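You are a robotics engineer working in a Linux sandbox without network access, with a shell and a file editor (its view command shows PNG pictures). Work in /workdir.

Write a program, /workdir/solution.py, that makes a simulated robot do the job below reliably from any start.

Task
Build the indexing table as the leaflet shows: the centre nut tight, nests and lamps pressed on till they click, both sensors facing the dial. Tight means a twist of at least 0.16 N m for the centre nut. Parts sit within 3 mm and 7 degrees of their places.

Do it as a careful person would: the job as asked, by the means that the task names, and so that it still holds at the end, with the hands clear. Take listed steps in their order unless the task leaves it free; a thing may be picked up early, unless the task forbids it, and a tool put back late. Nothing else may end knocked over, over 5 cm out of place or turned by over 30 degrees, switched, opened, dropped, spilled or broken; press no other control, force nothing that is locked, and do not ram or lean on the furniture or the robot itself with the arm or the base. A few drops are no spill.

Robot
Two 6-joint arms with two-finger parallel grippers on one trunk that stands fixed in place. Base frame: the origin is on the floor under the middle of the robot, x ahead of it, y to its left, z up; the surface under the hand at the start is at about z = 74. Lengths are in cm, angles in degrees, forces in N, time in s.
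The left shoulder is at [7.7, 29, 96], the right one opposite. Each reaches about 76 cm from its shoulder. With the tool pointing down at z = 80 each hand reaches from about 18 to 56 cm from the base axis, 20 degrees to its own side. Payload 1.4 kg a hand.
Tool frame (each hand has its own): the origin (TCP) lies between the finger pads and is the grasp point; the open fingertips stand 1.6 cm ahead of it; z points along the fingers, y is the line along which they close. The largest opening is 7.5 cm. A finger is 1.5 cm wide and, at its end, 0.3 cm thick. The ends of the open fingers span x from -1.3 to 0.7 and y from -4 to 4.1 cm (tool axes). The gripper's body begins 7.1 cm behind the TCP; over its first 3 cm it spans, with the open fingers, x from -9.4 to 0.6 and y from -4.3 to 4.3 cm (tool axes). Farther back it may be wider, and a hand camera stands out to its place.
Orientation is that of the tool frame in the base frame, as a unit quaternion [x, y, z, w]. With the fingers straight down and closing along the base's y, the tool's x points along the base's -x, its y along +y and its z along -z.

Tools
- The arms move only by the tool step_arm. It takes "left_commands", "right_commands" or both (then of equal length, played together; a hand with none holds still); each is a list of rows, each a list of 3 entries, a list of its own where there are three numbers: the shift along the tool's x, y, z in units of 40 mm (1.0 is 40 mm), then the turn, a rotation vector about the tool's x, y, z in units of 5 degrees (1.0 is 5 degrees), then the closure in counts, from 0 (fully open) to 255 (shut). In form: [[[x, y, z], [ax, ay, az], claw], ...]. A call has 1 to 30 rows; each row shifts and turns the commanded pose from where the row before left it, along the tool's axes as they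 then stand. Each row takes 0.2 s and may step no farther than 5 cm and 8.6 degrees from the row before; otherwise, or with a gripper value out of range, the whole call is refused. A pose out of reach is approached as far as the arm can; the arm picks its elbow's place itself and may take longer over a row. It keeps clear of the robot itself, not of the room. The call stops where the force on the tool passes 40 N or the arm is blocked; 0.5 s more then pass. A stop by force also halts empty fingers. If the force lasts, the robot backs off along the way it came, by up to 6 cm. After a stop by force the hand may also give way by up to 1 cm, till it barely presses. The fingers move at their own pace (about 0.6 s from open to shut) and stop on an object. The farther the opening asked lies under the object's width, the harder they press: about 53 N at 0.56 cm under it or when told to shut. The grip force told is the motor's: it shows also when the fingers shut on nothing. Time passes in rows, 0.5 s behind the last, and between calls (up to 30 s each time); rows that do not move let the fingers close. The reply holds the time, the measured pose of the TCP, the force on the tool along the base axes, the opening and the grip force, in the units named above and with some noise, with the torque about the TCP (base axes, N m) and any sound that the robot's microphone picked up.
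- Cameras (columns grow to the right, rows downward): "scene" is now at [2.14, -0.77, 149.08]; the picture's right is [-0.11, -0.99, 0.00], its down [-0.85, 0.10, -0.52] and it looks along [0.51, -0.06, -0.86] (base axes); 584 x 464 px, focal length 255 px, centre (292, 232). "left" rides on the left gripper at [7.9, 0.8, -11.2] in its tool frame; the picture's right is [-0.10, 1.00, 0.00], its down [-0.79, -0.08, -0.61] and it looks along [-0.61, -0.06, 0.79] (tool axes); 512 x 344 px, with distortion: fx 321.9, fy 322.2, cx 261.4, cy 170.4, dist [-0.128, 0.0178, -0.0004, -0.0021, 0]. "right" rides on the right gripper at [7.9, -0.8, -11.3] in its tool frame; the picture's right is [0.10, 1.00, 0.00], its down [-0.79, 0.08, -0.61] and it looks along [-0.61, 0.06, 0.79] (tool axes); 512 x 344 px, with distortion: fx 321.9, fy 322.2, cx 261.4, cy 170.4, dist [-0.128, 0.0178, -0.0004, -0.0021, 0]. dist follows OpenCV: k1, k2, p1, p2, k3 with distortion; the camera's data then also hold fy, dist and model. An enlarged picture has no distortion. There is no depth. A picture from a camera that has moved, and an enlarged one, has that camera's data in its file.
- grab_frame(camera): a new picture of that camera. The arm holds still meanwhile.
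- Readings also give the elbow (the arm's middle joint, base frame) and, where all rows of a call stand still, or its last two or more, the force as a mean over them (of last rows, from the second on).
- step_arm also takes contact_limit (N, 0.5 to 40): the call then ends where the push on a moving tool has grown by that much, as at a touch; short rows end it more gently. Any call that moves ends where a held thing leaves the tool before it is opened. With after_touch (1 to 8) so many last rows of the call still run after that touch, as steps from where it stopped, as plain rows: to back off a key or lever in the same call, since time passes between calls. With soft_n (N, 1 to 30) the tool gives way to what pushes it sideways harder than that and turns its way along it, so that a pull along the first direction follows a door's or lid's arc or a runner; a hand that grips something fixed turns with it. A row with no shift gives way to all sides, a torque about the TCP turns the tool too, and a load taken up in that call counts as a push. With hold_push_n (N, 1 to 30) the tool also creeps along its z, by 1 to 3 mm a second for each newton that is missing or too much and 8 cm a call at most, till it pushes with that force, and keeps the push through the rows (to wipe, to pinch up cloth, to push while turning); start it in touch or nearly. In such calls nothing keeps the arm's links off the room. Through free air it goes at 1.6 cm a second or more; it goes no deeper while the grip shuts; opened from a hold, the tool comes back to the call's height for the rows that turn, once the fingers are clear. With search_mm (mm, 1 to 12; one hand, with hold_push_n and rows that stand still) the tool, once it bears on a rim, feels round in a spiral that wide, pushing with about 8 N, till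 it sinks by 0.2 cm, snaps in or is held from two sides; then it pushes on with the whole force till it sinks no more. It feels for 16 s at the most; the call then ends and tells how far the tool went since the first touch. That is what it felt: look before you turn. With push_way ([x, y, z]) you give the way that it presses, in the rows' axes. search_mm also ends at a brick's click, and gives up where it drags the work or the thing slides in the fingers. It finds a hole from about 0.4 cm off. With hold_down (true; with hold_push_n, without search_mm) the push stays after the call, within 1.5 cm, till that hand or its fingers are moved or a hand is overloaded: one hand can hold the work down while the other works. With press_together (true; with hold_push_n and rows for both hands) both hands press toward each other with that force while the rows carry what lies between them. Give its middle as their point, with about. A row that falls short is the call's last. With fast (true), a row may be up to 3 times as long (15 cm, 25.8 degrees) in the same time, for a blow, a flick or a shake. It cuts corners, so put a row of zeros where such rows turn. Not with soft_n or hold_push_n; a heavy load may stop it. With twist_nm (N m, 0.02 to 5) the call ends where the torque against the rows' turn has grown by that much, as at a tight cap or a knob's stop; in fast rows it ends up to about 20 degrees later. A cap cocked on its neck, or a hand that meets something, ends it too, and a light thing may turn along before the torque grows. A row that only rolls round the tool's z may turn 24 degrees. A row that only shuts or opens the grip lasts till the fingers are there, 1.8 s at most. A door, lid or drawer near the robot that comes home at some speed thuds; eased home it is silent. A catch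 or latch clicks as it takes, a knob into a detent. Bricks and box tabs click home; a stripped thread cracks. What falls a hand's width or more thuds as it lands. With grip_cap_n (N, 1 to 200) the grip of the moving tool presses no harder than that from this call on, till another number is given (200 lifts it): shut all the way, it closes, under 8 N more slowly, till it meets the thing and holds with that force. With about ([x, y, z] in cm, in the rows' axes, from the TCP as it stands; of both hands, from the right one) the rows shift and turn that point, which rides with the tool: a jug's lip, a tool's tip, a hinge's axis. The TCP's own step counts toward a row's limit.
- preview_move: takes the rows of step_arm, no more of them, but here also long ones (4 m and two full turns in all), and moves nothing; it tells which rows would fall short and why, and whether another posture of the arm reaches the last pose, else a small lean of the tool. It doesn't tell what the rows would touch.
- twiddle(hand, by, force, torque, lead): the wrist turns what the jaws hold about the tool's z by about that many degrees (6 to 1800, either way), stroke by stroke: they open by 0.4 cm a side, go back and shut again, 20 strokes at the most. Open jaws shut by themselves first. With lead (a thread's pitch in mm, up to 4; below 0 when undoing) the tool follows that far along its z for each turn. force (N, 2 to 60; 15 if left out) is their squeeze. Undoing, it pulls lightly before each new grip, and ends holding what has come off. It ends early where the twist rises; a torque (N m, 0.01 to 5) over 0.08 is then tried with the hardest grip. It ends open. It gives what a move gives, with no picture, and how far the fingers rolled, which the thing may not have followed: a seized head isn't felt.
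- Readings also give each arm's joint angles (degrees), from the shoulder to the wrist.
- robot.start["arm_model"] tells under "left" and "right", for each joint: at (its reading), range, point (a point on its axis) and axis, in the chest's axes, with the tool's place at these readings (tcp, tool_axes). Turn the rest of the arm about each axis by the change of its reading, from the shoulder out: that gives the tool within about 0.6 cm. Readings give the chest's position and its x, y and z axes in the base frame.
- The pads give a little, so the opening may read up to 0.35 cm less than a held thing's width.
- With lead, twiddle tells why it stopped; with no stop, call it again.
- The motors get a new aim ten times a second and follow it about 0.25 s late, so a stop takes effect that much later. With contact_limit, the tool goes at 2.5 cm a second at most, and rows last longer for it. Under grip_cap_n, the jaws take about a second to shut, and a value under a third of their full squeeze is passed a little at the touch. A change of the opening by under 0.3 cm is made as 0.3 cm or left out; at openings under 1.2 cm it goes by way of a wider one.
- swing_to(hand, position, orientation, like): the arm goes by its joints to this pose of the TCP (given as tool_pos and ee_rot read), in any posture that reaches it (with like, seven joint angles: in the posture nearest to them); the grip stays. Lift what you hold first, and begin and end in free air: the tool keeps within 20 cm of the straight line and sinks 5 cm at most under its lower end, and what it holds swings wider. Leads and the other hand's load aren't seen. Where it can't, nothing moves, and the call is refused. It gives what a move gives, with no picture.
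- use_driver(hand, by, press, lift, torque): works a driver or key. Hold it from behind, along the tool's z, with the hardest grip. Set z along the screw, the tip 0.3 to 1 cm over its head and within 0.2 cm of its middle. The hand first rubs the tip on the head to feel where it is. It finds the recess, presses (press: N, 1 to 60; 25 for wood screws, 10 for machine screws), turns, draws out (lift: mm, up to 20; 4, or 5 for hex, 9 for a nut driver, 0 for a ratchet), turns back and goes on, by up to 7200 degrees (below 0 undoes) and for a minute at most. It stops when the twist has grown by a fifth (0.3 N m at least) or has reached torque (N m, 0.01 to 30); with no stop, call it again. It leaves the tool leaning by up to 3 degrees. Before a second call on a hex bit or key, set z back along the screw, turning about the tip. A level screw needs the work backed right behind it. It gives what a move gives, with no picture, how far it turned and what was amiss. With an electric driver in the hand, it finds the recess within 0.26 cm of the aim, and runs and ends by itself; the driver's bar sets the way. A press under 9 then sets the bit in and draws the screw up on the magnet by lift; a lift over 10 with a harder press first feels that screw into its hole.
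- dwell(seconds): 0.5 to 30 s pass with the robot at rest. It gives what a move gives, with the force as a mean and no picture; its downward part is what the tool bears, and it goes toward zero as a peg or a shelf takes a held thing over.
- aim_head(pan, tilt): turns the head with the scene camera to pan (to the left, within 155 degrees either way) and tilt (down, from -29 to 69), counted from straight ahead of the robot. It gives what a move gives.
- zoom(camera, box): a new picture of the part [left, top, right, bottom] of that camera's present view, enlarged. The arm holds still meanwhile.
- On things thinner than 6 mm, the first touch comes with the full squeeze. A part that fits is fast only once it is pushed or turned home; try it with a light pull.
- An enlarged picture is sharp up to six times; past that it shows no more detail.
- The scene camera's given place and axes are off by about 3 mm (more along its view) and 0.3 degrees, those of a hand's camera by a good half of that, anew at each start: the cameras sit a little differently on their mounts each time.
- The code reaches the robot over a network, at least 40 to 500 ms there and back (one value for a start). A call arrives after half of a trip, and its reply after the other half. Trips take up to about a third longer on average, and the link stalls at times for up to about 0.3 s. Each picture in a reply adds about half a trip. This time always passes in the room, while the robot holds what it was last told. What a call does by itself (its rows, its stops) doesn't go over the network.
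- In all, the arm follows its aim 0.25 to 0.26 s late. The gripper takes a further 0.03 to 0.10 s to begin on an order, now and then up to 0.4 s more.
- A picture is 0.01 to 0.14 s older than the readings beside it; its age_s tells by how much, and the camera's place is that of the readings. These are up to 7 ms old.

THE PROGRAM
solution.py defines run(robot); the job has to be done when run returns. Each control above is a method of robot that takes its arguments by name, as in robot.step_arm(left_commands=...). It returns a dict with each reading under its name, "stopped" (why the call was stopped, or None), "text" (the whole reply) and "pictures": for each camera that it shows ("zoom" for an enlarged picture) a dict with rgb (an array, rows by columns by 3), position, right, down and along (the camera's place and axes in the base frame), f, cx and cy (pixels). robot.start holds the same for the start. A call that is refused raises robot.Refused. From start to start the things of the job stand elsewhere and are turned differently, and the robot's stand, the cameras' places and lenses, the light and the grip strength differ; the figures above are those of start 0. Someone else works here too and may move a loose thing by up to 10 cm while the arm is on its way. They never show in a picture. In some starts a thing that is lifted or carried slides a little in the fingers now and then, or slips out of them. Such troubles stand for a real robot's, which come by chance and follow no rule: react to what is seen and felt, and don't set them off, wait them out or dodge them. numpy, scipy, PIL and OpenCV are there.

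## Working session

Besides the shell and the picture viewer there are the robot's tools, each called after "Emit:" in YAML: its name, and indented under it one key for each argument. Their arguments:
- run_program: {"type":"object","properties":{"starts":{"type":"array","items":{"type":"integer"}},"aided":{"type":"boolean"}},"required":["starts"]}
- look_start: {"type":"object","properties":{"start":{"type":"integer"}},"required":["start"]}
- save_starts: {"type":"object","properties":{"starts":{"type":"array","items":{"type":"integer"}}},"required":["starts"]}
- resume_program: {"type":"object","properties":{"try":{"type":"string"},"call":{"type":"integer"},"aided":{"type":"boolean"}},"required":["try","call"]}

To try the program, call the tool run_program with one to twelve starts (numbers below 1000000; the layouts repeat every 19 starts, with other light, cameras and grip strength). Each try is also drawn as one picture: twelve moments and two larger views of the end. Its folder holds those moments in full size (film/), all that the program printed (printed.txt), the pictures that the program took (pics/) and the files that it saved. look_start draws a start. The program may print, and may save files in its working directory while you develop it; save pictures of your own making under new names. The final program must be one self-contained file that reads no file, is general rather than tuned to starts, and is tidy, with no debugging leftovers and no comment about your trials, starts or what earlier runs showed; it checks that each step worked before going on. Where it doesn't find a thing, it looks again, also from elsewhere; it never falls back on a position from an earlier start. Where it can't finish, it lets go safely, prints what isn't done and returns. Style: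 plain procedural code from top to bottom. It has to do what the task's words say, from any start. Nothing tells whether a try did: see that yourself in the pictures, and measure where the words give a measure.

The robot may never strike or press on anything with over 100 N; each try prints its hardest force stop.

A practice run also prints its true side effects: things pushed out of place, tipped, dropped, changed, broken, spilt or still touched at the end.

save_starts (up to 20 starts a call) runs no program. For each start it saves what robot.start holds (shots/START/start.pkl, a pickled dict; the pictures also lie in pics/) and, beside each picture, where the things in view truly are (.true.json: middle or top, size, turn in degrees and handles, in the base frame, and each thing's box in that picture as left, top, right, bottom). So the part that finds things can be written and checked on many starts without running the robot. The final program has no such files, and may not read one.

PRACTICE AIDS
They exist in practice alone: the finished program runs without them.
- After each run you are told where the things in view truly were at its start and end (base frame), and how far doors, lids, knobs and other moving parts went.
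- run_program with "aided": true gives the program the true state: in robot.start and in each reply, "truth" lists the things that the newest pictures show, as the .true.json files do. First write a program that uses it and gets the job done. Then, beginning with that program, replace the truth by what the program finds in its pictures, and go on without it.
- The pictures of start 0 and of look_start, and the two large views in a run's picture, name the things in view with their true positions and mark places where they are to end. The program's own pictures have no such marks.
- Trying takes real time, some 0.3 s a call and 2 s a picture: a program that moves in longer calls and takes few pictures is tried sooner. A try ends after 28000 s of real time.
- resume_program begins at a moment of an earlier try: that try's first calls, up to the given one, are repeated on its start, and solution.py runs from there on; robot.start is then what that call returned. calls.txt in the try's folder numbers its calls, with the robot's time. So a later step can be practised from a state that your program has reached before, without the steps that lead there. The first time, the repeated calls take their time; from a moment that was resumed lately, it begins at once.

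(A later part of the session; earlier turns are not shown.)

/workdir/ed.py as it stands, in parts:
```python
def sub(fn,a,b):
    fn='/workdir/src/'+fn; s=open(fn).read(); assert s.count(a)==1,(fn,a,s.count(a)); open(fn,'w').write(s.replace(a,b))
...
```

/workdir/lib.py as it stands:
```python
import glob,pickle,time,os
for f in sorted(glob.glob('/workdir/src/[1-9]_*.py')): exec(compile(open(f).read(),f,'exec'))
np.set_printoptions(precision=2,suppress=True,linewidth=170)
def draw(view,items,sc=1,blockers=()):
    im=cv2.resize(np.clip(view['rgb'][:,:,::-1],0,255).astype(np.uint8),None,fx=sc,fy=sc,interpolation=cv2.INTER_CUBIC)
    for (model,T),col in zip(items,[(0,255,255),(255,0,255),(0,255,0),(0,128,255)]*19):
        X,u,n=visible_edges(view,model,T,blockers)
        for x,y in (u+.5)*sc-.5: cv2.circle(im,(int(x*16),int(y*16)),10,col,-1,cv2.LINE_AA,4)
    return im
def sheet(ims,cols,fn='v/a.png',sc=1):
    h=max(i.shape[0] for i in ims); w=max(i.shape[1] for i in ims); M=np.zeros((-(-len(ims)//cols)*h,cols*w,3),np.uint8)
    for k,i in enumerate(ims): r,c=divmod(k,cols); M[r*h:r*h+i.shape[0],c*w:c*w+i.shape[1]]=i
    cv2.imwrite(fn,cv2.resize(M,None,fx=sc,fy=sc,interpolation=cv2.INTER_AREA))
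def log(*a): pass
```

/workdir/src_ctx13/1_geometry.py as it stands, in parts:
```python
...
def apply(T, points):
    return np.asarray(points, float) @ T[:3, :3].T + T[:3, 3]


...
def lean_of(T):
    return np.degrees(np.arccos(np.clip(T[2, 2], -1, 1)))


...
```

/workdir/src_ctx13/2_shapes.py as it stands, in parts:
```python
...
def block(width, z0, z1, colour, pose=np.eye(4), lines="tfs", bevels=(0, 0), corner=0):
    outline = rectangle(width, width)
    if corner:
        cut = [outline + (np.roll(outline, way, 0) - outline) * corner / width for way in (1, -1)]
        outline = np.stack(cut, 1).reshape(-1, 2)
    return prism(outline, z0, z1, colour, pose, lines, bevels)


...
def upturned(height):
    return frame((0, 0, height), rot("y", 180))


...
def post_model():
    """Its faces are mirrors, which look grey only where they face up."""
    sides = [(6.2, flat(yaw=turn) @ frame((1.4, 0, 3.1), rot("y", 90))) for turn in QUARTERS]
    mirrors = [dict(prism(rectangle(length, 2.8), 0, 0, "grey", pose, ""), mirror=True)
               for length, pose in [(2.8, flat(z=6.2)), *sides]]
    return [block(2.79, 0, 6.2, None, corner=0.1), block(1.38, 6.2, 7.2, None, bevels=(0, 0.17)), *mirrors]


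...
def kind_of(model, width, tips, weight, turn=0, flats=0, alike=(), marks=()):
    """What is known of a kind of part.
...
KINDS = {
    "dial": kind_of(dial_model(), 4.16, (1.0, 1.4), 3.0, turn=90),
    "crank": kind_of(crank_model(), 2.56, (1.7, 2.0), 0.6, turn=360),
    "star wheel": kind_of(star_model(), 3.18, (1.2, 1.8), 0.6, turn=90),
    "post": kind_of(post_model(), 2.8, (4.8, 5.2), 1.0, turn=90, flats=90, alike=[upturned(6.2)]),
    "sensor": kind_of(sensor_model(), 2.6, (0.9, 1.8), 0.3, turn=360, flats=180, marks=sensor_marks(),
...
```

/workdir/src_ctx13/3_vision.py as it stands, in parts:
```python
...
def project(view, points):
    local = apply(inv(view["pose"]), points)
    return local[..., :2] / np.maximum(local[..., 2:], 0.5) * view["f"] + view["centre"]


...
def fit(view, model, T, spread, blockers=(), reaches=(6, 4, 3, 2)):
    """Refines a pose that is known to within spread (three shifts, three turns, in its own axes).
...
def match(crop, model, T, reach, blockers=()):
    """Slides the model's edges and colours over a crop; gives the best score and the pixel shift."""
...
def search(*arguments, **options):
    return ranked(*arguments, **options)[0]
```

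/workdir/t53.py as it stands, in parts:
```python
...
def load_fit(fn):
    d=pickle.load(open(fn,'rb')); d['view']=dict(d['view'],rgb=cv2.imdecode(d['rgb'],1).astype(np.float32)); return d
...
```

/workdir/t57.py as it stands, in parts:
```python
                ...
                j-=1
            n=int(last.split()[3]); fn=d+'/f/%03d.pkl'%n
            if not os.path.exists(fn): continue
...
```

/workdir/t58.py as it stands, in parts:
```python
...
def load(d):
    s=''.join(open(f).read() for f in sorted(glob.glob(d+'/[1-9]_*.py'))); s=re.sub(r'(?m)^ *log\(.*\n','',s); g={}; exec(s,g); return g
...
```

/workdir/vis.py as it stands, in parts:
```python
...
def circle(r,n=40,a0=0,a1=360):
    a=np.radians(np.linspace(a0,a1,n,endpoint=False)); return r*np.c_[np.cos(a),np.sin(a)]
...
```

View /workdir/v/a.png

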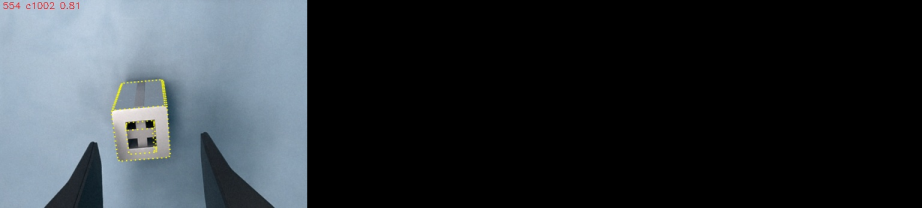

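```bash
cd /workdir && grep -n "def post_model" -A12 src/2_shapes.py; grep -n "^def hole" -A10 src/2_shapes.py;  grep -n "^def upturned" -A4 src/2_shapes.py; grep -n "^def kind_of" -A16 src/2_shapes.py; grep "^\[966\|^\[971" runs/041_start228/log.txt | grep fit | tail -22 | cut -c1-110; cat t53.py | head -20
```

```text
113:def post_model():
114-    """Its faces are mirrors, which look grey only where they face up."""
115-    sides = [(6.2, flat(yaw=turn) @ frame((1.4, 0, 3.1), rot("y", 90))) for turn in QUARTERS]
116-    mirrors = [dict(prism(rectangle(length, 2.8), 0, 0, "grey", pose, ""), mirror=True)
117-               for length, pose in [(2.8, flat(z=6.2)), *sides]]
118-    return [block(2.79, 0, 6.2, None, corner=0.1), block(1.38, 6.2, 7.2, None, bevels=(0, 0.17)), *mirrors]
119-
120-
121-def sensor_model():
122-    lens = frame((0, 0, 1.8), rot("y", 90))
123-    return [block(2.6, 0, 2.7, "orange", bevels=(0.03, 0.03), corner=0.11), cylinder(1.38, 1.3, 2.2, "black", lens),
124-            cylinder(0.35, 2.7, 2.76, "green", flat(-0.65), "t", slop=0.03), block(1.45, 0, 0, None, lines="f")]
125-
51:def hole(diameter, z, pose=np.eye(4), slop=0):
52-    return cylinder(diameter, z, z, None, pose, "t", slop=slop)
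53-
54-
55-def upturned(height):
56-    return frame((0, 0, height), rot("y", 180))
57-
58-
59-def placed(model, T):
60-    return [dict(solid, pose=T @ solid["pose"]) for solid in model]
61-
55:def upturned(height):
56-    return frame((0, 0, height), rot("y", 180))
57-
58-
59-def placed(model, T):
146:def kind_of(model, width, tips, weight, turn=0, flats=0, alike=(), marks=()):
147-    """What is known of a kind of part.
148-
149-    width: across it where it is gripped; tips: the usual and the greatest height of the fingertips
150-    over its foot; weight: in N; turn: the angle after which it looks the same again (0: it is round);
151-    flats: the angle between the ways in which the jaws can take it (0: any way);
152-    alike: other poses, in its own frame, in which its body fills the same place; marks: small edges
153-    that tell these apart from close by.
154-    """
155-    corners = corners_of(model)
156-    return SimpleNamespace(model=model, width=width, tips=tips, weight=weight, turn=turn, flats=flats,
157-                           alike=alike, marks=list(marks), corners=corners, height=corners[:, 2].max(),
158-                           radius=norm(corners[:, :2]).max())
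159-
160-
161-BASE = base_model()
162-KINDS = {
[966 1392]    fit 514 post share 0.46 n 108 [-0.01  0.01 -0.    0.32  0.18 -0.47]
[966 1392]    fit 515 post share 0.44 n 108 [-0.14 -0.1  -0.11  1.17  1.29  0.97]
[966 1392]    fit 516 post share 0.80 n 163 [-0.    0.   -0.    0.03  0.01  0.  ]
[966 1392]    fit 517 post share 0.86 n 125 [ 0.    0.   -0.    0.03  0.01  0.03]
[971 1406]    fit 518 post share 0.59 n 112 [-0.34 -0.11 -0.03  0.21 -1.51  2.6 ]
[971 1406]    fit 519 post share 0.59 n 148 [-0.18  0.01 -0.01  1.63 -1.26  2.25]
[971 1406]    fit 520 post share 0.58 n 112 [-0.12 -0.1  -0.02 -1.61  0.4   0.65]
[971 1406]    fit 521 post share 0.61 n 112 [-0.12  0.08  0.08  1.41 -0.16  0.67]
[971 1406]    fit 522 post share 0.65 n 110 [ 0.09  0.05  0.06  1.19  1.2  -4.54]
[971 1406]    fit 523 post share 0.65 n 110 [ 0.09  0.05  0.06  1.19  1.2  -4.54]
[971 1406]    fit 524 post share 0.63 n 102 [ 0.04 -0.01  0.01 -0.12 -0.05 -0.13]
[971 1406]    fit 525 post share 0.63 n 102 [ 0.04 -0.01  0.01 -0.12 -0.05 -0.13]
[971 1406]    fit 526 post share 0.51 n 112 [-0.18 -0.06 -0.02 -0.44 -0.49  1.61]
[971 1406]    fit 527 post share 0.51 n 112 [-0.18 -0.06 -0.02 -0.44 -0.49  1.61]
[971 1406]    fit 528 post share 0.48 n 113 [-0.01  0.09  0.02  1.21 -1.01  0.96]
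[971 1406]    fit 529 post share 0.55 n 104 [-0.1  -0.05  0.01 -1.57 -0.05 -0.38]
[971 1406]    fit 530 post share 0.44 n 150 [-0.04 -0.04 -0.07 -1.72 -1.74  0.52]
[971 1406]    fit 531 post share 0.68 n 110 [ 0.03 -0.24  0.05 -2.65  1.23 -4.13]
[971 1406]    fit 532 post share 0.61 n 102 [ 0.07 -0.02  0.02 -0.26 -0.13 -0.16]
[971 1406]    fit 533 post share 0.61 n 102 [ 0.07 -0.02  0.02 -0.26 -0.13 -0.16]
[971 1406]    fit 534 post share 0.60 n 112 [-0.01 -0.    0.    0.01 -0.01  0.03]
[971 1406]    fit 535 post share 0.55 n 113 [ 0.02  0.   -0.01  0.22  0.09 -0.18]
from lib import *
import sys
def load_fit(fn):
    d=pickle.load(open(fn,'rb')); d['view']=dict(d['view'],rgb=cv2.imdecode(d['rgb'],1).astype(np.float32)); return d
if __name__=='__main__':
  ims=[]
  for fn in sys.argv[1:]:
    d=load_fit(fn); v,m,P,b=d['view'],d['model'],d['T'],d['blockers']
    for lean in range(-8,21,4):
        T,s0=search(v,m,[raised(P,-drop)@frame(R=rot('y',lean)) for drop in (-.4,0,.4,.8)],0.4,b,12,level=False)
        f=fit(v,m,T,(0.5,0.1,0.5,0.3,0.5,0.1),b,(8,6,4,3)); s=search(v,m,[f['pose']],0.08,b,14)[1]
        print(lean,round(s0,2),step_to(P,f['pose']),round(f['share'],2),f['count'],round(s,2))
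        if lean in(0,4,8,16): ims.append(draw(v,[(m,f['pose'])],blockers=b))
  sheet(ims,4,sc=.75)
```

```bash
cd /workdir && cat src/3_vision.py
```

```text
# ---------------------------------------------------------------- fitting models to pictures

COLOURS = ("red", "orange", "yellow", "green", "blue", "black", "white", "grey", "bench")
BENCH_RGB = np.array([124.0, 140.0, 150.0])


def as_view(picture, gain=1.0):
    """A picture with its camera as a pose, its colours scaled by gain."""
    axes = np.array([picture["right"], picture["down"], picture["along"]], float).T
    return dict(rgb=(np.asarray(picture["rgb"]) * gain).astype(np.float32), f=picture["f"],
                centre=np.array([picture["cx"], picture["cy"]]) - 0.5,
                pose=frame(picture["position"], Rotation.from_matrix(axes).as_matrix()))


def project(view, points):
    local = apply(inv(view["pose"]), points)
    return local[..., :2] / np.maximum(local[..., 2:], 0.5) * view["f"] + view["centre"]


def on_plane(view, pixels, z):
    pixels = np.asarray(pixels, float)
    rays = np.concatenate([(pixels - view["centre"]) / view["f"], np.ones(pixels.shape[:-1] + (1,))], -1)
    rays = rays @ view["pose"][:3, :3].T
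    return view["pose"][:3, 3] + rays * (z - view["pose"][2, 3]) / np.minimum(rays[..., 2:], -1e-3)


def inside(view, pixels, margin=3):
    size = np.array(view["rgb"].shape[1::-1])
    return ((pixels > margin) & (pixels < size - 1 - margin)).all(-1)


def rim_edges(solid, eye, name):
    """The visible points of a solid's top or foot rim, as rows of place, direction and slop."""
    top = name != "f"
    up, z, bevel = 2 * top - 1, solid["z"][top], solid["bevels"][top]
    outward = solid["outward"]
    over_side = ((eye[:2] - solid["points"]) * outward).sum(1)
    over_end = up * (eye[2] - z)
    side_shows = (over_side > 0) & (solid["z"][1] > solid["z"][0])
    crease = side_shows & (over_end > 0)
    inward = np.where(crease, 0.5, (over_side + over_end > 0) == side_shows)
    return np.c_[solid["points"] - outward * (bevel * inward)[:, None], z - up * bevel * (1 - inward),
                 outward[:, ::-1] * [-1, 1], np.zeros(len(outward)),
                 solid["slop"] + crease * bevel * 0.6][(side_shows | (over_end > 0)) & ~(crease & (name == "T"))]


def side_edges(solid, eye):
    """The visible points of a solid's upright edges, as rows of place, direction and slop."""
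    facing = ((eye[:2] - solid["outline"]) * solid["normal"]).sum(1) > 0
    shows = facing | np.roll(facing, 1)
    corners, slop = solid["outline"][shows], solid["slop"] + 0.03 * (facing & np.roll(facing, 1))[shows]
    if "radius" in solid and len(corners):
        middle = np.degrees(np.arctan2(eye[1], eye[0]))
        half = np.degrees(np.arccos(min(1, solid["radius"] / norm(eye[:2]))))
        corners, slop = arc((0, 0), solid["radius"], middle - half, middle + half, 2), np.full(2, solid["slop"])
    z0, z1 = solid["z"][0] + solid["bevels"][0], solid["z"][1] - solid["bevels"][1]
    count = int(np.clip((z1 - z0) / 0.19, 2, 16))
    heights = np.tile(z0 + (z1 - z0) * (np.arange(count) + 0.5) / count, len(corners))
    return np.c_[np.repeat(corners, count, 0), heights, np.tile([0, 0, 1], (len(heights), 1)), np.repeat(slop, count)]


def dome_edges(solid, eye):
    """The outline of a dome that spans a solid's foot, as rows of place, direction and slop."""
    radius, (z0, z1), outward = solid["span"] / 2, solid["z"], solid["outward"]
    out, up = outward @ eye[:2], (eye[2] - z0) * radius / (z1 - z0)
    rise = np.arctan2(up, out) - np.arccos(np.minimum(1, radius / np.hypot(out, up)))
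    points = np.c_[radius * np.cos(rise)[:, None] * outward, z0 + (z1 - z0) * np.sin(np.maximum(rise, 0))]
    along = np.roll(points, 1, 0) - np.roll(points, -1, 0)
    return np.c_[points, along / norm(along)[:, None], np.full(len(points), solid["slop"])][rise > 0]


def model_edges(model, eye):
    """The edge points that face the eye, as rows of place, direction, slop and the solid's index."""
    edges = [np.zeros((0, 8))]
    for index, solid in enumerate(model):
        local = apply(inv(solid["pose"]), eye)
        for name in solid["lines"]:
            if name in "Ttf":
                rows = rim_edges(solid, local, name)
            else:
                rows = side_edges(solid, local) if name == "s" else dome_edges(solid, local)
            edges.append(np.c_[apply(solid["pose"], rows[:, :3]), rows[:, 3:6] @ solid["pose"][:3, :3].T,
                               rows[:, 6], np.full(len(rows), index)])
    return np.vstack(edges)


def hidden(points, eye, solids, grow, owners=-1):
    """Which points lie behind one of the convex solids, grown by so much, other than their own."""
    behind = np.zeros(len(points), bool)
    for index, solid in enumerate(solids):
        if solid["planes"] is None:
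            continue
        planes = solid["planes"] @ inv(solid["pose"])
        near = points @ planes[:, :3].T + planes[:, 3] - grow
        far = planes[:, :3] @ eye + planes[:, 3] - grow
        some = np.flatnonzero(~((near > 0) & (far > 0)).any(1) & (owners != index))
        near = near[some]
        crossing = near / np.where(np.abs(near - far) < 1e-9, 1e-9, near - far)
        behind[some] |= np.where(near > 0, crossing, 0).max(1) < np.where(far > 0, crossing, 1).min(1)
    return behind


def visible_edges(view, model, T, blockers):
    """The rows of model_edges that show in a view, their pixels, and their normals in the picture."""
    eye = apply(inv(T), view["pose"][:3, 3])
    edges = model_edges(model, eye)
    edges = edges[inside(view, project(view, apply(T, edges[:, :3])))]
    edges = edges[~hidden(edges[:, :3], eye, model, -0.03, edges[:, 7])]
    edges = edges[~hidden(apply(T, edges[:, :3]), view["pose"][:3, 3], blockers, 0.08)]
    pixels = project(view, apply(T, edges[:, :3]))
    along = project(view, apply(T, edges[:, :3] + 0.01 * edges[:, 3:6])) - pixels
    return edges, pixels, along[:, ::-1] * [1, -1] / (norm(along)[:, None] + 1e-12)


def edge_offsets(view, pixels, normals, reach):
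    """How far along each normal the nearest clear edge lies, and how much it counts."""
    if "soft" not in view:
        view["soft"] = cv2.GaussianBlur(view["rgb"], (0, 0), 0.8)
    steps = np.arange(-reach - 2, reach + 3)
    profile = 0
    for aside in (-1.5, 0, 1.5):
        spots = pixels[:, None] + steps[:, None] * normals[:, None] + aside * normals[:, None, ::-1] * [1, -1]
        profile = profile + cv2.remap(view["soft"], spots.astype(np.float32), None, cv2.INTER_LINEAR,
                                      borderMode=cv2.BORDER_REPLICATE) / 3
    slope = norm(profile[:, 2:] - profile[:, :-2]) / 2
    before, here, after, steps = slope[:, :-2], slope[:, 1:-1], slope[:, 2:], steps[2:-2]
    peaks = (here >= before) & (here > after) & (here > 1.5)
    score = peaks * here / (here + 12) * np.exp(-(steps / reach) ** 2)
    best = np.arange(len(pixels)), score.argmax(1)
    before, here, after, found = before[best], here[best], after[best], peaks[best]
    offsets = steps[best[1]] + found * 0.5 * (before - after) / np.minimum(before - 2 * here + after, -1e-6)
    return offsets, found * here / (here + 6)


def fit(view, model, T, spread, blockers=(), reaches=(6, 4, 3, 2)):
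    """Refines a pose that is known to within spread (three shifts, three turns, in its own axes).

    Gives the pose, the share of the model's edges that the picture bears out, and the
    information matrix of the picture.
    """
    prior, firmness = T, np.asarray(spread, float) ** -2
    for reach in reaches:
        edges, pixels, normals = visible_edges(view, model, T, blockers)
        if len(edges) < 10:
            return dict(pose=prior, share=0.0, info=np.zeros((6, 6)), count=0)
        points = edges[:, :3]
        pixels_per_cm = view["f"] / np.median(norm(apply(T, points) - view["pose"][:3, 3]))
        grain, slop = max(1, pixels_per_cm / 35), edges[:, 6] * pixels_per_cm
        offsets, weights = edge_offsets(view, pixels, normals, int(round(reach * grain)))
        J = np.array([((project(view, apply(nudged(T, 1e-3 * axis), points)) - pixels) * normals).sum(1)
                      for axis in np.eye(6)]).T / 1e-3
        step = np.zeros(6)
        for scale in np.maximum(reach / np.array([1, 2, 4, 5]), 0.7):
            scale = np.hypot(scale * grain, slop)
            trust = weights / (1 + ((offsets - J @ step) / scale) ** 2) ** 2 / (2 * scale) ** 2
            info = J.T @ (trust[:, None] * J)
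            step = np.linalg.solve(info + np.diag(firmness), J.T @ (trust * offsets) - firmness * step_to(prior, T))
        T = nudged(T, step)
    share = np.mean((weights > 0) & (np.abs(offsets - J @ step) < 1.2 * grain + slop))
    return dict(pose=T, share=share, info=info, count=len(points))


def fit_about(view, model, T, pivot, spread, blockers=(), reaches=(6, 4, 3, 2)):
    """A fit whose spread is told in the axes of another pose; also gives the step that this made."""
    found = fit(view, placed(model, inv(pivot) @ T), pivot, spread, blockers, reaches)
    return dict(found, pose=found["pose"] @ inv(pivot) @ T, step=step_to(pivot, found["pose"]))


def colour_classes(rgb):
    """The index in COLOURS of each pixel of a picture that is balanced on the bench."""
    hue, saturation, value = cv2.split(cv2.cvtColor(rgb, cv2.COLOR_RGB2HSV))
    warmth = (rgb[..., 0] + 1) / (rgb[..., 2] + 1)
    vivid = (saturation > 0.5) & (value * saturation > 32)
    tests = [vivid & ((hue < 13) | (hue > 320)), vivid & (hue < 36), vivid & (hue < 80), vivid & (hue < 185),
             vivid, value < 58, (warmth > 0.92) & (value > 188), warmth > 0.91]
    return np.select(tests, range(len(tests)), len(tests)).astype(np.uint8)


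def cropped(view, middle, radius, pixels_per_cm):
    """The part of a view round a point, at a given scale, with maps of its edges and colours."""
    scale = pixels_per_cm * norm(middle - view["pose"][:3, 3]) / view["f"]
    half = int(radius * pixels_per_cm * 1.25) + 8
    shift = half - project(view, middle) * scale
    warp = np.c_[scale * np.eye(2), shift]
    size = (2 * half + 1, 2 * half + 1)
    soft = cv2.GaussianBlur(view["rgb"], (0, 0), 0.4 / scale) if scale < 0.5 else view["rgb"]
    rgb = cv2.warpAffine(soft, warp, size, borderMode=cv2.BORDER_REPLICATE)
    known = cv2.warpAffine(np.ones(view["rgb"].shape[:2], np.uint8), warp, size) > 0
    soft = cv2.GaussianBlur(rgb, (0, 0), 0.7)
    dx, dy = cv2.Sobel(soft, -1, 1, 0) / 8, cv2.Sobel(soft, -1, 0, 1) / 8
    total = np.hypot(norm(dx), norm(dy))
    edges = [(norm(dx * np.cos(a) + dy * np.sin(a)) / (total + 1e-3)) ** 8 * total / (total + 8)
             for a in np.arange(8) * np.pi / 8]
    classes = colour_classes(rgb)
    colours = [(classes == i) for i in range(len(COLOURS))]
    colours[COLOURS.index("grey")] |= colours[COLOURS.index("white")]
    maps = np.array([cv2.GaussianBlur((m * known).astype(np.float32), (0, 0), 0.8) for m in edges + colours])
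    return dict(rgb=rgb, maps=maps, known=known, pose=view["pose"], f=view["f"] * scale,
                centre=view["centre"] * scale + shift)


def faces(corners):
    """The foot, the top and the sides of a prism, from its two rings of corners."""
    sides = np.stack([corners[0], np.roll(corners[0], 1, 0), np.roll(corners[1], 1, 0), corners[1]], 1)
    return [corners[0], corners[1], *sides]


def paint(canvas, corners, value, convex):
    corners = np.round(np.clip(corners, -3000, 3000) * 16).astype(np.int32)
    for polygon in [cv2.convexHull(corners.reshape(-1, 2))] if convex else faces(corners):
        cv2.fillPoly(canvas, [np.ascontiguousarray(polygon)], value, shift=4)


def silhouette(view, model, T):
    """For each pixel 1 + the index of the colour that the model has there; 255 for any, 0 for none."""
    canvas = np.zeros(view["rgb"].shape[:2], np.uint8)
    shapes = [(apply(solid["pose"], solid["corners"]), solid) for solid in placed(model, T)
              if "mirror" not in solid or solid["pose"][2, 2] > 0.6]
    shapes.sort(key=lambda shape: -norm(shape[0].reshape(-1, 3).mean(0) - view["pose"][:3, 3]))
    for corners, solid in shapes:
        value = COLOURS.index(solid["colour"]) + 1 if solid["colour"] else 255
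        paint(canvas, project(view, corners), value, solid["planes"] is not None)
    return canvas


def match(crop, model, T, reach, blockers=()):
    """Slides the model's edges and colours over a crop; gives the best score and the pixel shift."""
    _, pixels, normals = visible_edges(crop, model, T, blockers)
    pixels = np.round(pixels).astype(int)
    keep = crop["known"][pixels[:, 1], pixels[:, 0]]
    if keep.sum() < 10:
        return 0.0, np.zeros(2)
    layers = np.round(np.arctan2(normals[keep, 1], normals[keep, 0]) / np.pi * 8).astype(int) % 8
    groups = [(layers, pixels[keep, 1], pixels[keep, 0], 1.0)]
    labels = silhouette(crop, model, T)
    painted = (labels > 0) & (labels < 255)
    around = (cv2.dilate(labels, np.ones((7, 7), np.uint8)) > 0) & (labels == 0)
    for area, weight in ((painted, 0.5), (around, -0.5)) if painted.any() else ():
        rows, columns = np.nonzero(area & crop["telling"])
        layers = np.where(painted, labels, np.bincount(labels[painted]).argmax())[rows, columns].astype(int) + 7
        groups.append((layers, rows, columns, weight * min(1, 3 * len(rows) / max(area.sum(), 1))))
    padded = np.pad(crop["maps"], ((0, 0), (reach, reach), (reach, reach)))
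    windows = np.lib.stride_tricks.sliding_window_view(padded, (2 * reach + 1,) * 2, (1, 2))
    score = 0
    for layers, rows, columns, weight in groups:
        pick = np.linspace(0, len(rows) - 1, min(len(rows), 250)).astype(int)
        score = score + weight * windows[layers[pick], rows[pick], columns[pick]].sum(0) / max(len(pick), 1)
    row, column = np.unravel_index(score.argmax(), score.shape)
    return float(score.max()), np.array([column, row]) - reach


def extent(model):
    """The middle of a model and the radius of a ball round it."""
    corners = corners_of(model)
    middle = (corners.min(0) + corners.max(0)) / 2
    return middle, norm(corners - middle).max()


def telling(crop, model, T, blockers):
    """The pixels whose colour tells if the model is there: nothing is in front, nor of that colour behind."""
    sights = np.vstack([apply(T, corners_of(model)), crop["pose"][:3, 3]])
    sights = np.c_[sights, np.ones(len(sights))].T
    in_front = [solid for solid in blockers if solid["planes"] is not None
                and (solid["planes"] @ inv(solid["pose"]) @ sights).min(1).max() < -0.2]
    alike = [COLOURS.index(solid["colour"]) + 1 for solid in model if solid["colour"]] + [255]
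    behind, before = (silhouette(crop, solids, np.eye(4)) for solids in (blockers, in_front))
    return crop["known"] & (before == 0) & ~np.isin(behind, alike)


def ranked(view, model, guesses, radius, blockers=(), pixels_per_cm=8, level=True):
    """The guessed poses, each slid by up to radius (level or across the view), with their scores; the best first."""
    middle, size = extent(model)
    crop = cropped(view, guesses[0][:3, 3], norm(middle) + size + radius, pixels_per_cm)
    crop["telling"], results = telling(crop, model, guesses[0], blockers), []
    for T in guesses:
        score, shift = match(crop, model, T, int(radius * pixels_per_cm), blockers)
        point = apply(T, middle)
        slide = view["pose"][:3, :2] @ shift * apply(inv(view["pose"]), point)[2] / crop["f"]
        if level:
            slide = on_plane(crop, project(crop, point) + shift, point[2]) - point
        results.append((frame(slide) @ T, score))
    return sorted(results, key=lambda result: -result[1])


def search(*arguments, **options):
    return ranked(*arguments, **options)[0]
```

```bash
cd /workdir && sed -n 1,60p src/4_survey.py | grep -n "def ways_to" -A16 | head -50; grep -c "" /dev/null; for r in runs/03[679]_start* runs/041_start*; do awk -v r=${r##*/} '/CARRY post/{lean=$NF} /CARRY/&&!/CARRY post/{lean=0} /  alike/&&lean>40{print r,$1,lean,$4,$5,$6,$7} /TROUBLE.*post it doesn/{print r,$0}' $r/log.txt; done | sed 's/  */ /g' | awk '{printf "%s | ", $0; if(NR%3==0)print ""}' | cut -c1-200
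```

```text
0
036_start41 [891 90 1.787 [1.79 1.6 ] | 036_start48 [1168 90 1.632 [1.72 1.63]  | 039_start125 [908 90 1.861 [1.86 1.73]  | 
041_start221 [886 90 1.784 [1.78 1.63]  | 041_start221 [921 90 1.684 [1.78 1.68]  | 041_start221 [926 90 1.932 [1.93 1.72]  | 
041_start222 [1602 90 1.766 [1.77 1.61]  | 041_start222 [1636 90 1.707 [1.71 1.55]  | 041_start222 [1674 90 1.701 [1.7 1.58]  | 
041_start222 [1705 90 1.814 [1.81 1.78]  | 041_start223 [1066 90 1.799 [1.8 1.69]  | 041_start223 [1092 89 1.729 [1.73 1.57]  | 
041_start226 [812 91 1.787 [1.85 1.79]  | 041_start226 [817 90 1.611 [1.76 1.61]  | 041_start226 [822 90 1.774 [1.81 1.77]  | 
041_start226 [856 92 1.691 [1.69 1.55]  | 041_start226 [881 90 1.728 [1.73 1.54]  | 041_start227 [896 89 1.777 [1.78 1.63]  | 
041_start227 [957 64 1.741 [1.74 1.69]  | 041_start227 [962 90 1.799 [1.8 1.6]  | 041_start227 [999 90 1.693 [1.72 1.69]  | 
041_start228 [928 59 1.607 [1.71 1.61]  | 041_start228 [933 119 1.863 [1.86 1.81]  | 041_start228 [966 90 1.676 [1.76 1.68]  | 
041_start228 [971 90 1.501 [1.51 1.5 ] | 041_start228 [1081 1586] TROUBLE left post it doesn't go on  | 041_start228 [1188 1749] TROUBLE left post it doesn't go on  | 
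041_start228 [1290 1912] TROUBLE left post it doesn't go on  | 041_start228 [1394 2078] TROUBLE left post it doesn't go on  | 041_start228 [1501 2249] TROUBLE left post it doesn't go on  | 
041_start229 [1024 90 1.729 [1.73 1.55]  | 041_start229 [1066 90 1.814 [1.81 1.68]  | 041_start229 [1089 90 1.726 [1.81 1.73]  | 
041_start229 [1094 91 1.641 [1.74 1.64]  | 041_start229 [1099 84 1.77 [1.78 1.77]  | 041_start230 [1121 90 1.721 [1.72 1.6 ] | 
041_start230 [1162 91 1.735 [1.78 1.73]  | 041_start231 [858 90 1.611 [1.63 1.61]  | 041_start231 [891 90 1.592 [1.59 1.59]  | 
```

```bash
cd /workdir && grep -n "def ways_to" -A13 src/*.py | cut -d- -f3- | head -40; cat > t65.py <<'E'
from t53 import *
import re
cases=[]
for r in sorted(glob.glob('runs/03[679]_start*')+glob.glob('runs/041_start*')):
    lean=0; fits=[]
    for l in open(r+'/log.txt'):
        if 'CARRY' in l: lean=int(l.split()[-1]) if 'CARRY post' in l else 0
        m=re.match(r'\[(\d+) .* fit (\d+) ',l)
        if m: fits.append(int(m.group(2)))
        if '  alike' in l and lean>40:
            fn=r+'/f/%03d.pkl'%fits[-2]
            if os.path.exists(fn): cases.append((r[5:8]+r[14:]+l.split()[0],load_fit(fn)))
pickle.dump([(n,dict(d,view=dict(d['view'],rgb=d['view']['rgb'].astype(np.uint8)))) for n,d in cases],open('v/posts.pkl','wb'))
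ims=[]
for i,(n,d) in enumerate(cases):
    v=d['view']; im=np.clip(v['rgb'][:,:,::-1],0,255).astype(np.uint8).copy()
    p=project(v,apply(d['pose'],(0,0,6.7))); cv2.circle(im,tuple(p.astype(int).tolist()),7,(0,0,255),-1)
    c=project(v,apply(d['pose'],(0,0,3.4))).astype(int); im=np.pad(im,((150,150),(150,150),(0,0)))[c[1]+20:c[1]+280,c[0]+20:c[0]+280].copy()
    cv2.putText(im,str(i),(4,30),0,1,(0,0,255),2); ims.append(im)
print(len(cases)); sheet(ims,7,sc=.72)
E
python3 t65.py
```

```text
src/4_survey.py:77:def ways_to_lie(kind, step):
    """Orientations of a part on its side."""
    bearings = range(0, 360, step) if KINDS[kind].height > 0.8 * KINDS[kind].radius else ()
    return [rot("z", bearing) @ rot("y", 90) @ rot("z", yaw) for bearing in bearings for yaw in yaws_of(kind, 90)]


src/4_survey.py:83:def ways_to_rest(kind, point):
    """Poses in which a part may rest round a point after a fall: standing, leaning, upside down or on its side."""
    leans = [(0, 0)] + [(bearing, lean) for lean in (15, 30, 45, 60) for bearing in range(0, 360, 45)]
    leans += [(bearing, 180 - lean) for bearing, lean in leans if len(KINDS[kind].alike) == 1]
    ways = [rot("z", bearing) @ rot("y", lean) @ rot("z", yaw - bearing)
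            for bearing, lean in leans for yaw in yaws_of(kind, 15)]
    return frame(point, np.array(ways + ways_to_lie(kind, 10))) @ frame(-extent(KINDS[kind].model)[0])


def middle_of(kind, pose):
    """Upright axes at the middle of a part."""
    return frame(apply(pose, extent(KINDS[kind].model)[0]))


32
```

View /workdir/v/a.png

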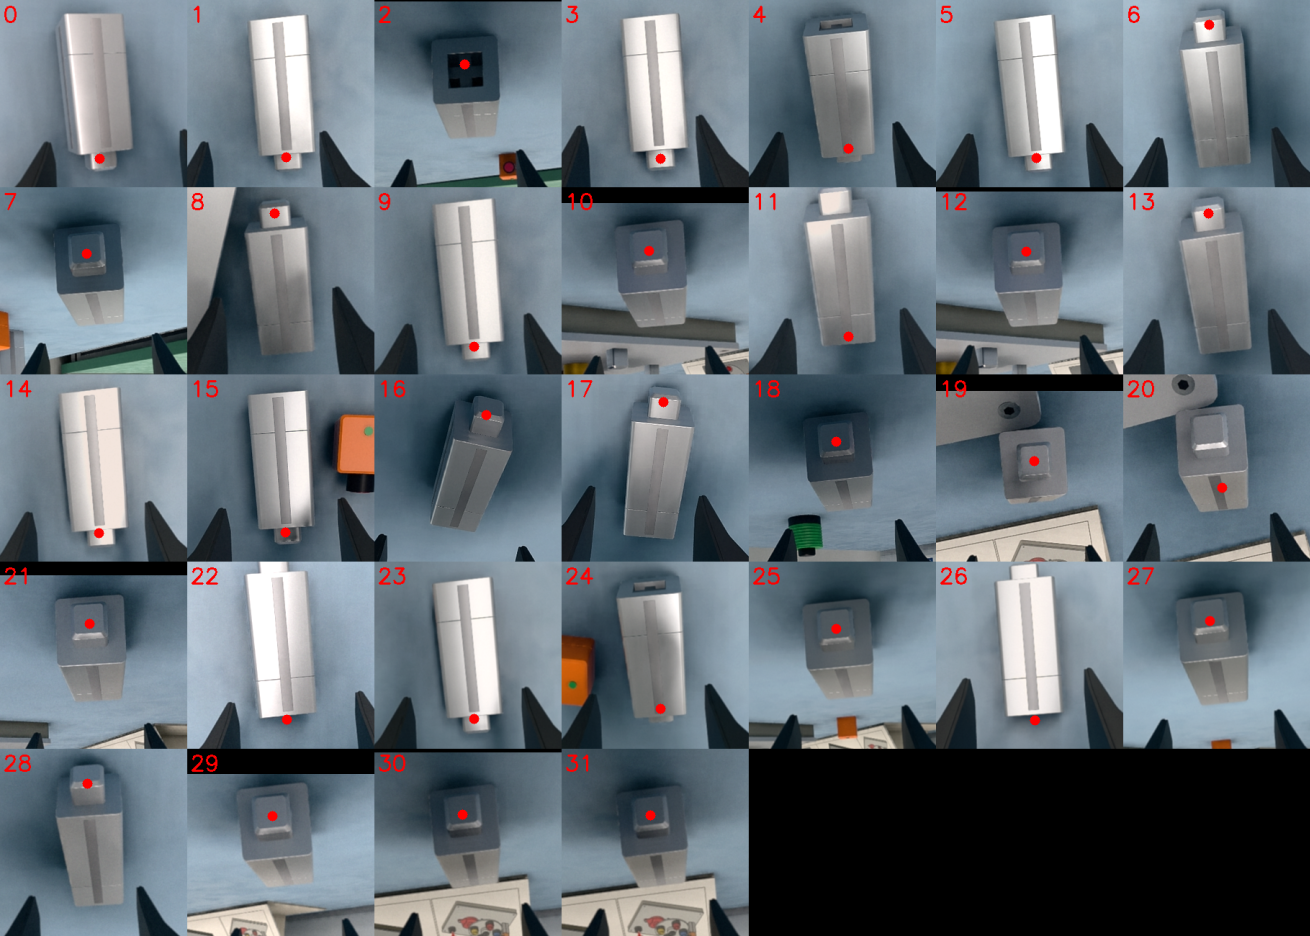

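```bash
cd /workdir && sed -n 14,50p src/2_shapes.py; cat > t66.py <<'E'
from lib import *
cases=pickle.load(open('v/posts.pkl','rb')); wrong={11,20,22,26}
M=KINDS['post'].model
marks=[dict(M[0],lines=''),M[1],block(1.45,0,0,None,lines='f')]
old=[];new=[];raw=[]
for i,(n,d) in enumerate(cases):
    v=dict(d['view'],rgb=d['view']['rgb'].astype(np.float32)); b=d['blockers']; S=[]
    for g in (d['T'],d['T']@upturned(6.2)):
        f=fit(v,M,g,(0.15,0.15,0.15,1,1,1),b,(6,3)); m=fit(v,marks,f['pose'],(0.05,0.05,0.05,0.1,0.1,0.1),b,(3,2))
        S.append((f['share']+search(v,M,[f['pose']],0.08,b,14)[1],m['share'],m['count']))
    if i in wrong: S=S[::-1]
    o=S[0][0]-S[1][0]; k=[s[1]-.5 if s[2] else 0 for s in S]
    print(i,n,'old %.2f'%o,'marks %.2f(%d) %.2f(%d)'%(S[0][1],S[0][2],S[1][1],S[1][2]),'new %.2f'%(o+k[0]-k[1]))
E
python3 t66.py | paste - - | cut -c1-170
```

```text
def rectangle(width, depth):
    return np.array([[1, -1], [1, 1], [-1, 1], [-1, -1]]) * [width / 2, depth / 2]


def prism(outline, z0, z1, colour, pose=np.eye(4), lines="tfs", bevels=(0, 0), slop=0, convex=True):
    """A prism with bevels at its foot and top, whose edges are sharp to within slop.

    lines tells which edges show: those of its top (T: only in outline), foot, sides and dome.
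    """
    side = np.roll(outline, -1, 0) - outline
    normal = side[:, ::-1] * [1, -1] / norm(side)[:, None]
    counts = np.clip(np.round(norm(side) / 0.23), 1, 30).astype(int)
    owner = np.repeat(np.arange(len(outline)), counts)
    share = np.concatenate([(np.arange(n) + 0.5) / n for n in counts])
    planes = np.r_[np.c_[normal, np.zeros(len(normal)), -(normal * outline).sum(1)],
                   [[0, 0, 1, -z1], [0, 0, -1, z0]]]
    corners = np.array([np.c_[outline, np.full(len(outline), z)] for z in (z0, z1)])
    return dict(outline=outline, normal=normal, corners=corners, z=(z0, z1), colour=colour, pose=pose,
                points=outline[owner] + side[owner] * share[:, None], outward=normal[owner], lines=lines,
                bevels=bevels, slop=slop, planes=planes if convex and z1 > z0 else None)


def cylinder(diameter, z0, z1, colour, pose=np.eye(4), lines="tfs", bevels=(0, 0), slop=0):
    sides = int(np.clip(12 * diameter + 6.5, 16, 72))
    outline = arc((0, 0), diameter / 2 / np.cos(np.pi / sides), 0, 360, sides + 1)[:-1]
    return dict(prism(outline, z0, z1, colour, pose, lines, bevels, slop), radius=diameter / 2)


def block(width, z0, z1, colour, pose=np.eye(4), lines="tfs", bevels=(0, 0), corner=0):
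    outline = rectangle(width, width)
    if corner:
        cut = [outline + (np.roll(outline, way, 0) - outline) * corner / width for way in (1, -1)]
        outline = np.stack(cut, 1).reshape(-1, 2)
    return prism(outline, z0, z1, colour, pose, lines, bevels)


0 039125[908 old 0.14 marks 0.70(23) 0.25(20) new 0.58	1 041221[886 old 0.15 marks 0.83(12) 0.43(14) new 0.56
2 041221[921 old -0.10 marks 0.58(38) 1.00(24) new -0.52	3 041221[926 old 0.19 marks 0.82(38) 0.17(12) new 0.84
4 041222[1602 old 0.15 marks 0.89(37) 0.56(48) new 0.48	5 041222[1636 old 0.16 marks 0.83(12) 0.14(14) new 0.85
6 041222[1674 old 0.12 marks 0.58(38) 0.41(34) new 0.29	7 041222[1705 old 0.03 marks 0.85(48) 0.54(24) new 0.34
8 041223[1066 old 0.11 marks 0.66(38) 0.35(34) new 0.42	9 041223[1092 old 0.16 marks 0.75(12) 0.14(14) new 0.77
10 041226[812 old -0.06 marks 0.77(48) 0.50(24) new 0.21	11 041226[817 old 0.14 marks 0.66(38) 0.35(34) new 0.45
12 041226[822 old -0.04 marks 0.76(38) 0.50(24) new 0.22	13 041226[856 old 0.13 marks 0.68(38) 0.29(34) new 0.52
14 041226[881 old 0.20 marks 0.75(12) 0.14(14) new 0.80	15 041227[896 old 0.15 marks 0.71(14) 0.07(14) new 0.79
16 041227[957 old 0.04 marks 0.77(48) 0.57(30) new 0.25	17 041227[962 old 0.19 marks 0.65(48) 0.25(36) new 0.59
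18 041227[999 old -0.02 marks 0.81(48) 0.54(24) new 0.25	19 041228[928 old -0.09 marks 0.81(48) 0.54(24) new 0.18
20 041228[933 old -0.05 marks 0.75(48) 0.38(24) new 0.32	21 041228[966 old -0.08 marks 0.63(38) 0.62(24) new -0.07
22 041228[971 old 0.04 marks 0.52(23) 0.59(22) new -0.03	23 041229[1024 old 0.18 marks 0.75(12) 0.00(14) new 0.93
24 041229[1066 old 0.15 marks 0.95(37) 0.65(48) new 0.45	25 041229[1089 old -0.08 marks 0.92(48) 0.42(24) new 0.42
26 041229[1094 old 0.12 marks 0.90(20) 0.57(23) new 0.45	27 041229[1099 old -0.01 marks 0.83(48) 0.17(24) new 0.66
28 041230[1121 old 0.11 marks 0.79(48) 0.58(24) new 0.32	29 041230[1162 old -0.04 marks 0.77(48) 0.42(24) new 0.31
30 041231[858 old -0.03 marks 0.58(38) 0.46(24) new 0.10	31 041231[891 old 0.00 marks 0.71(38) 0.62(24) new 0.09
```

```bash
cd /workdir && cat >> t66.py <<'E'
ims=[]
for i in (21,22,30,6):
    n,d=cases[i]; v=dict(d['view'],rgb=d['view']['rgb'].astype(np.float32)); b=d['blockers']
    f=fit(v,M,d['T']@(upturned(6.2) if i in wrong else np.eye(4)),(0.15,0.15,0.15,1,1,1),b,(6,3))
    im=draw(v,[(M,f['pose'])],sc=2,blockers=b); c=(project(v,apply(f['pose'],(0,0,6.2)))*2).astype(int)
    ims.append(np.pad(im,((150,150),(150,150),(0,0)))[c[1]:c[1]+300,c[0]:c[0]+300])
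sheet(ims,4)
E
python3 t66.py >/dev/null
```

```text
(no output)
```

View /workdir/v/a.png

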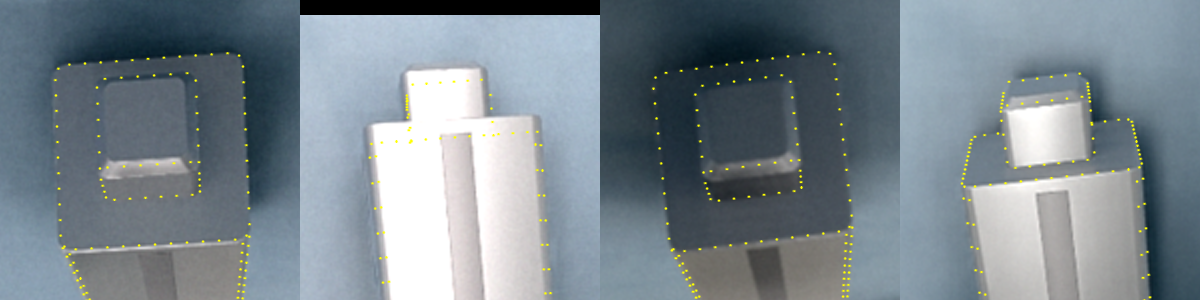

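```bash
cd /workdir && cat > t67.py <<'E'
from t53 import *
import re
M=KINDS['post'].model
marks=[dict(M[0],lines=''),M[1],block(1.45,0,0,None,lines='f')]
res=[]
for r in sorted(glob.glob('runs/03[6789]_start*')+glob.glob('runs/041_start*')):
    lean=99; fits=[]; first=False
    for l in open(r+'/log.txt'):
        if 'CARRY' in l: lean=int(l.split()[-1]) if 'CARRY post' in l else 99; first=True
        m=re.match(r'\[(\d+) .* fit (\d+) ',l)
        if m: fits.append(int(m.group(2)))
        if ('  look post' in l and lean<20 and first) or re.search('SEATED .* post',l):
            first=False; fn=r+'/f/%03d.pkl'%fits[-1]
            if not os.path.exists(fn): continue
            d=load_fit(fn); v,b=d['view'],d['blockers']; S=[]
            if d['name']!='post' or lean_of(d['pose'])>30: continue
            for g in (d['pose'],d['pose']@upturned(6.2)):
                f=fit(v,M,g,(0.15,0.15,0.15,1,1,1),b,(6,3)); m=fit(v,marks,f['pose'],(0.05,0.05,0.05,0.1,0.1,0.1),b,(3,2))
                S.append(f['share']+search(v,M,[f['pose']],0.08,b,14)[1]+(m['share']-.5 if m['count'] else 0))
            res.append((round(S[0]-S[1],2),r[5:8]+r[14:]+l.split()[0],'SEATED' in l))
res.sort(); print(len(res)); print(res[:22]); print(np.percentile([r[0] for r in res],[10,25,50,90]))
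E
python3 t67.py
```

```text
141
[(np.float64(-0.05), '041228[1317', False), (0.0, '038111[881', True), (0.0, '041224[883', True), (0.0, '041230[1215', True), (np.float64(0.01), '039122[1322', True), (np.float64(0.04), '041228[1215', False), (np.float64(0.08), '041228[1422', False), (np.float64(0.09), '038104[971', True), (np.float64(0.11), '038100[768', True), (np.float64(0.15), '041228[1002', False), (np.float64(0.16), '041224[921', True), (np.float64(0.21), '038103[845', False), (np.float64(0.21), '039129[953', True), (np.float64(0.23), '038110[825', True), (np.float64(0.25), '038101[1002', True), (np.float64(0.27), '041224[846', False), (np.float64(0.27), '041228[1108', False), (np.float64(0.28), '038111[886', False), (np.float64(0.3), '038106[844', True), (np.float64(0.3), '038107[813', False), (np.float64(0.31), '039121[830', False), (np.float64(0.32), '038105[875', True)]
[0.25 0.49 0.61 0.98]
```

```bash
cd /workdir && python3 - <<'E'
from ed import *
sub('2_shapes.py','''    "post": kind_of(post_model(), 2.8, (4.8, 5.2), 1.0, turn=90, flats=90, alike=[upturned(6.2)]),''','''    "post": kind_of(post_model(), 2.8, (4.8, 5.2), 1.0, turn=90, flats=90, alike=[upturned(6.2)], marks=post_marks()),''')
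sub('2_shapes.py','''def sensor_model():''','''def post_marks():
    """The peg and the socket, with the body that hides one of them."""
    body, peg = post_model()[:2]
    return [dict(body, lines=""), peg, block(1.45, 0, 0, None, lines="f")]


def sensor_model():''')
E
grep "CARRY\|TROUBLE\|SURVEY\|HINT\|find nest" runs/041_start220/log.txt | tail -24 | sed 's/array//g; s/  */ /g' | cut -c1-180; cat t49.py | head -12
```

```text
[753 1080] SURVEY [('nest', ([49.51, 1.65, 84.06]), True)]
[753 1080] CARRY nest -> nest for red left tilt 32.5 short 0.0 cost 1.755 from [49.51 1.65 84.06] lean 14
[767 1101] TROUBLE nest for red it isn't where it was 
[781 1109] find nest True [(0.79, [50.0, 1.8, 83.5], 0), (0.78, [49.5, 1.6, 84.1], 14), (0.76, [50.3, 1.7, 85.5], 88)]
[781 1109] SURVEY [('nest', ([48.74, 1.61, 85.45]), True)]
[781 1109] CARRY nest -> nest for red left tilt 0.0 short 0.0 cost 1.064 from [48.74 1.61 85.45] lean 16
[784 1120] CARRY nest -> (([46., 30.]), 0) left tilt -10.0 short 0.0 cost 2.3 from [49.08 1.37 85.47] lean 42
[787 1131] TROUBLE nest for red it isn't where it was 
[800 1139] find nest True [(0.79, [50.0, 1.8, 83.5], 0), (0.77, [50.3, 1.7, 85.5], 88), (0.73, [49.5, 1.7, 84.1], 14)]
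[800 1139] SURVEY [('nest', None, True)]
[803 1149] find nest True [(0.78, [38.0, -16.7, 75.8], 88), (0.74, [39.0, -12.2, 78.4], 88), (0.52, [39.1, -20.9, 74.0], 0)]
[804 1156] CARRY nest -> (([ 38.68, -53.32]), 90) right tilt 66.0 short 0.9 cost 28.282 from [ 38.03 -16.72 75.83] lean 88
[808 1192] TROUBLE nest for red it isn't where it was 
[822 1199] find nest True [(0.8, [50.0, 1.8, 83.5], 0), (0.79, [49.5, 1.6, 84.1], 14), (0.79, [50.3, 1.7, 85.5], 88)]
[822 1199] SURVEY [('nest', None, True)]
[825 1209] find nest True [(0.74, [38.6, -13.6, 78.5], 88), (0.5, [38.8, -21.9, 74.0], 0), (0.49, [39.7, -19.7, 75.9], 90)]
[827 1212] find nest True [(0.94, [51.8, 1.7, 85.2], 122), (0.93, [54.1, -0.5, 83.5], 90), (0.88, [59.3, -6.1, 78.5], 90)]
[828 1224] CARRY nest -> (([46., 30.]), 0) left tilt -40.0 short 0.0 cost 7.52 from [54.07 -0.52 83.51] lean 90
[831 1234] TROUBLE nest for red no hand gets at it 
[844 1271] find nest True [(0.8, [49.5, 1.7, 84.1], 14), (0.79, [50.0, 1.8, 83.5], 0), (0.74, [50.3, 1.7, 85.5], 88)]
[844 1271] SURVEY [('nest', None, True)]
[847 1281] find nest True [(0.81, [37.6, -18.3, 75.9], 88), (0.78, [38.7, -13.1, 78.4], 87), (0.52, [38.7, -12.9, 78.5], 90)]
[848 1287] CARRY nest -> (([ 38.68, -53.32]), 90) right tilt 80.0 short 0.0 cost 15.347 from [ 37.65 -18.26 75.88] lean 88
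[852 1322] TROUBLE nest for red it isn't where it was 
# crops of head surveys round given points: t49.py run:call:x,y,z ...
from t31 import *
ims=[]
for a in sys.argv[1:]:
    r,c,p=a.split(':'); job,view=load_survey(f'runs/{r}/survey{c}.pkl'); im=np.clip(view['rgb'][:,:,::-1],0,255).astype(np.uint8)
    if im.shape[1]>512:
        u=project(view,np.array(eval(p),float)).astype(int); im=cv2.resize(im[max(0,u[1]-115):u[1]+115,max(0,u[0]-171):u[0]+171],(512,344),interpolation=cv2.INTER_CUBIC)
    cv2.putText(im,a,(4,14),0,.45,(0,0,255),1); ims.append(im)
sheet(ims,3)
```

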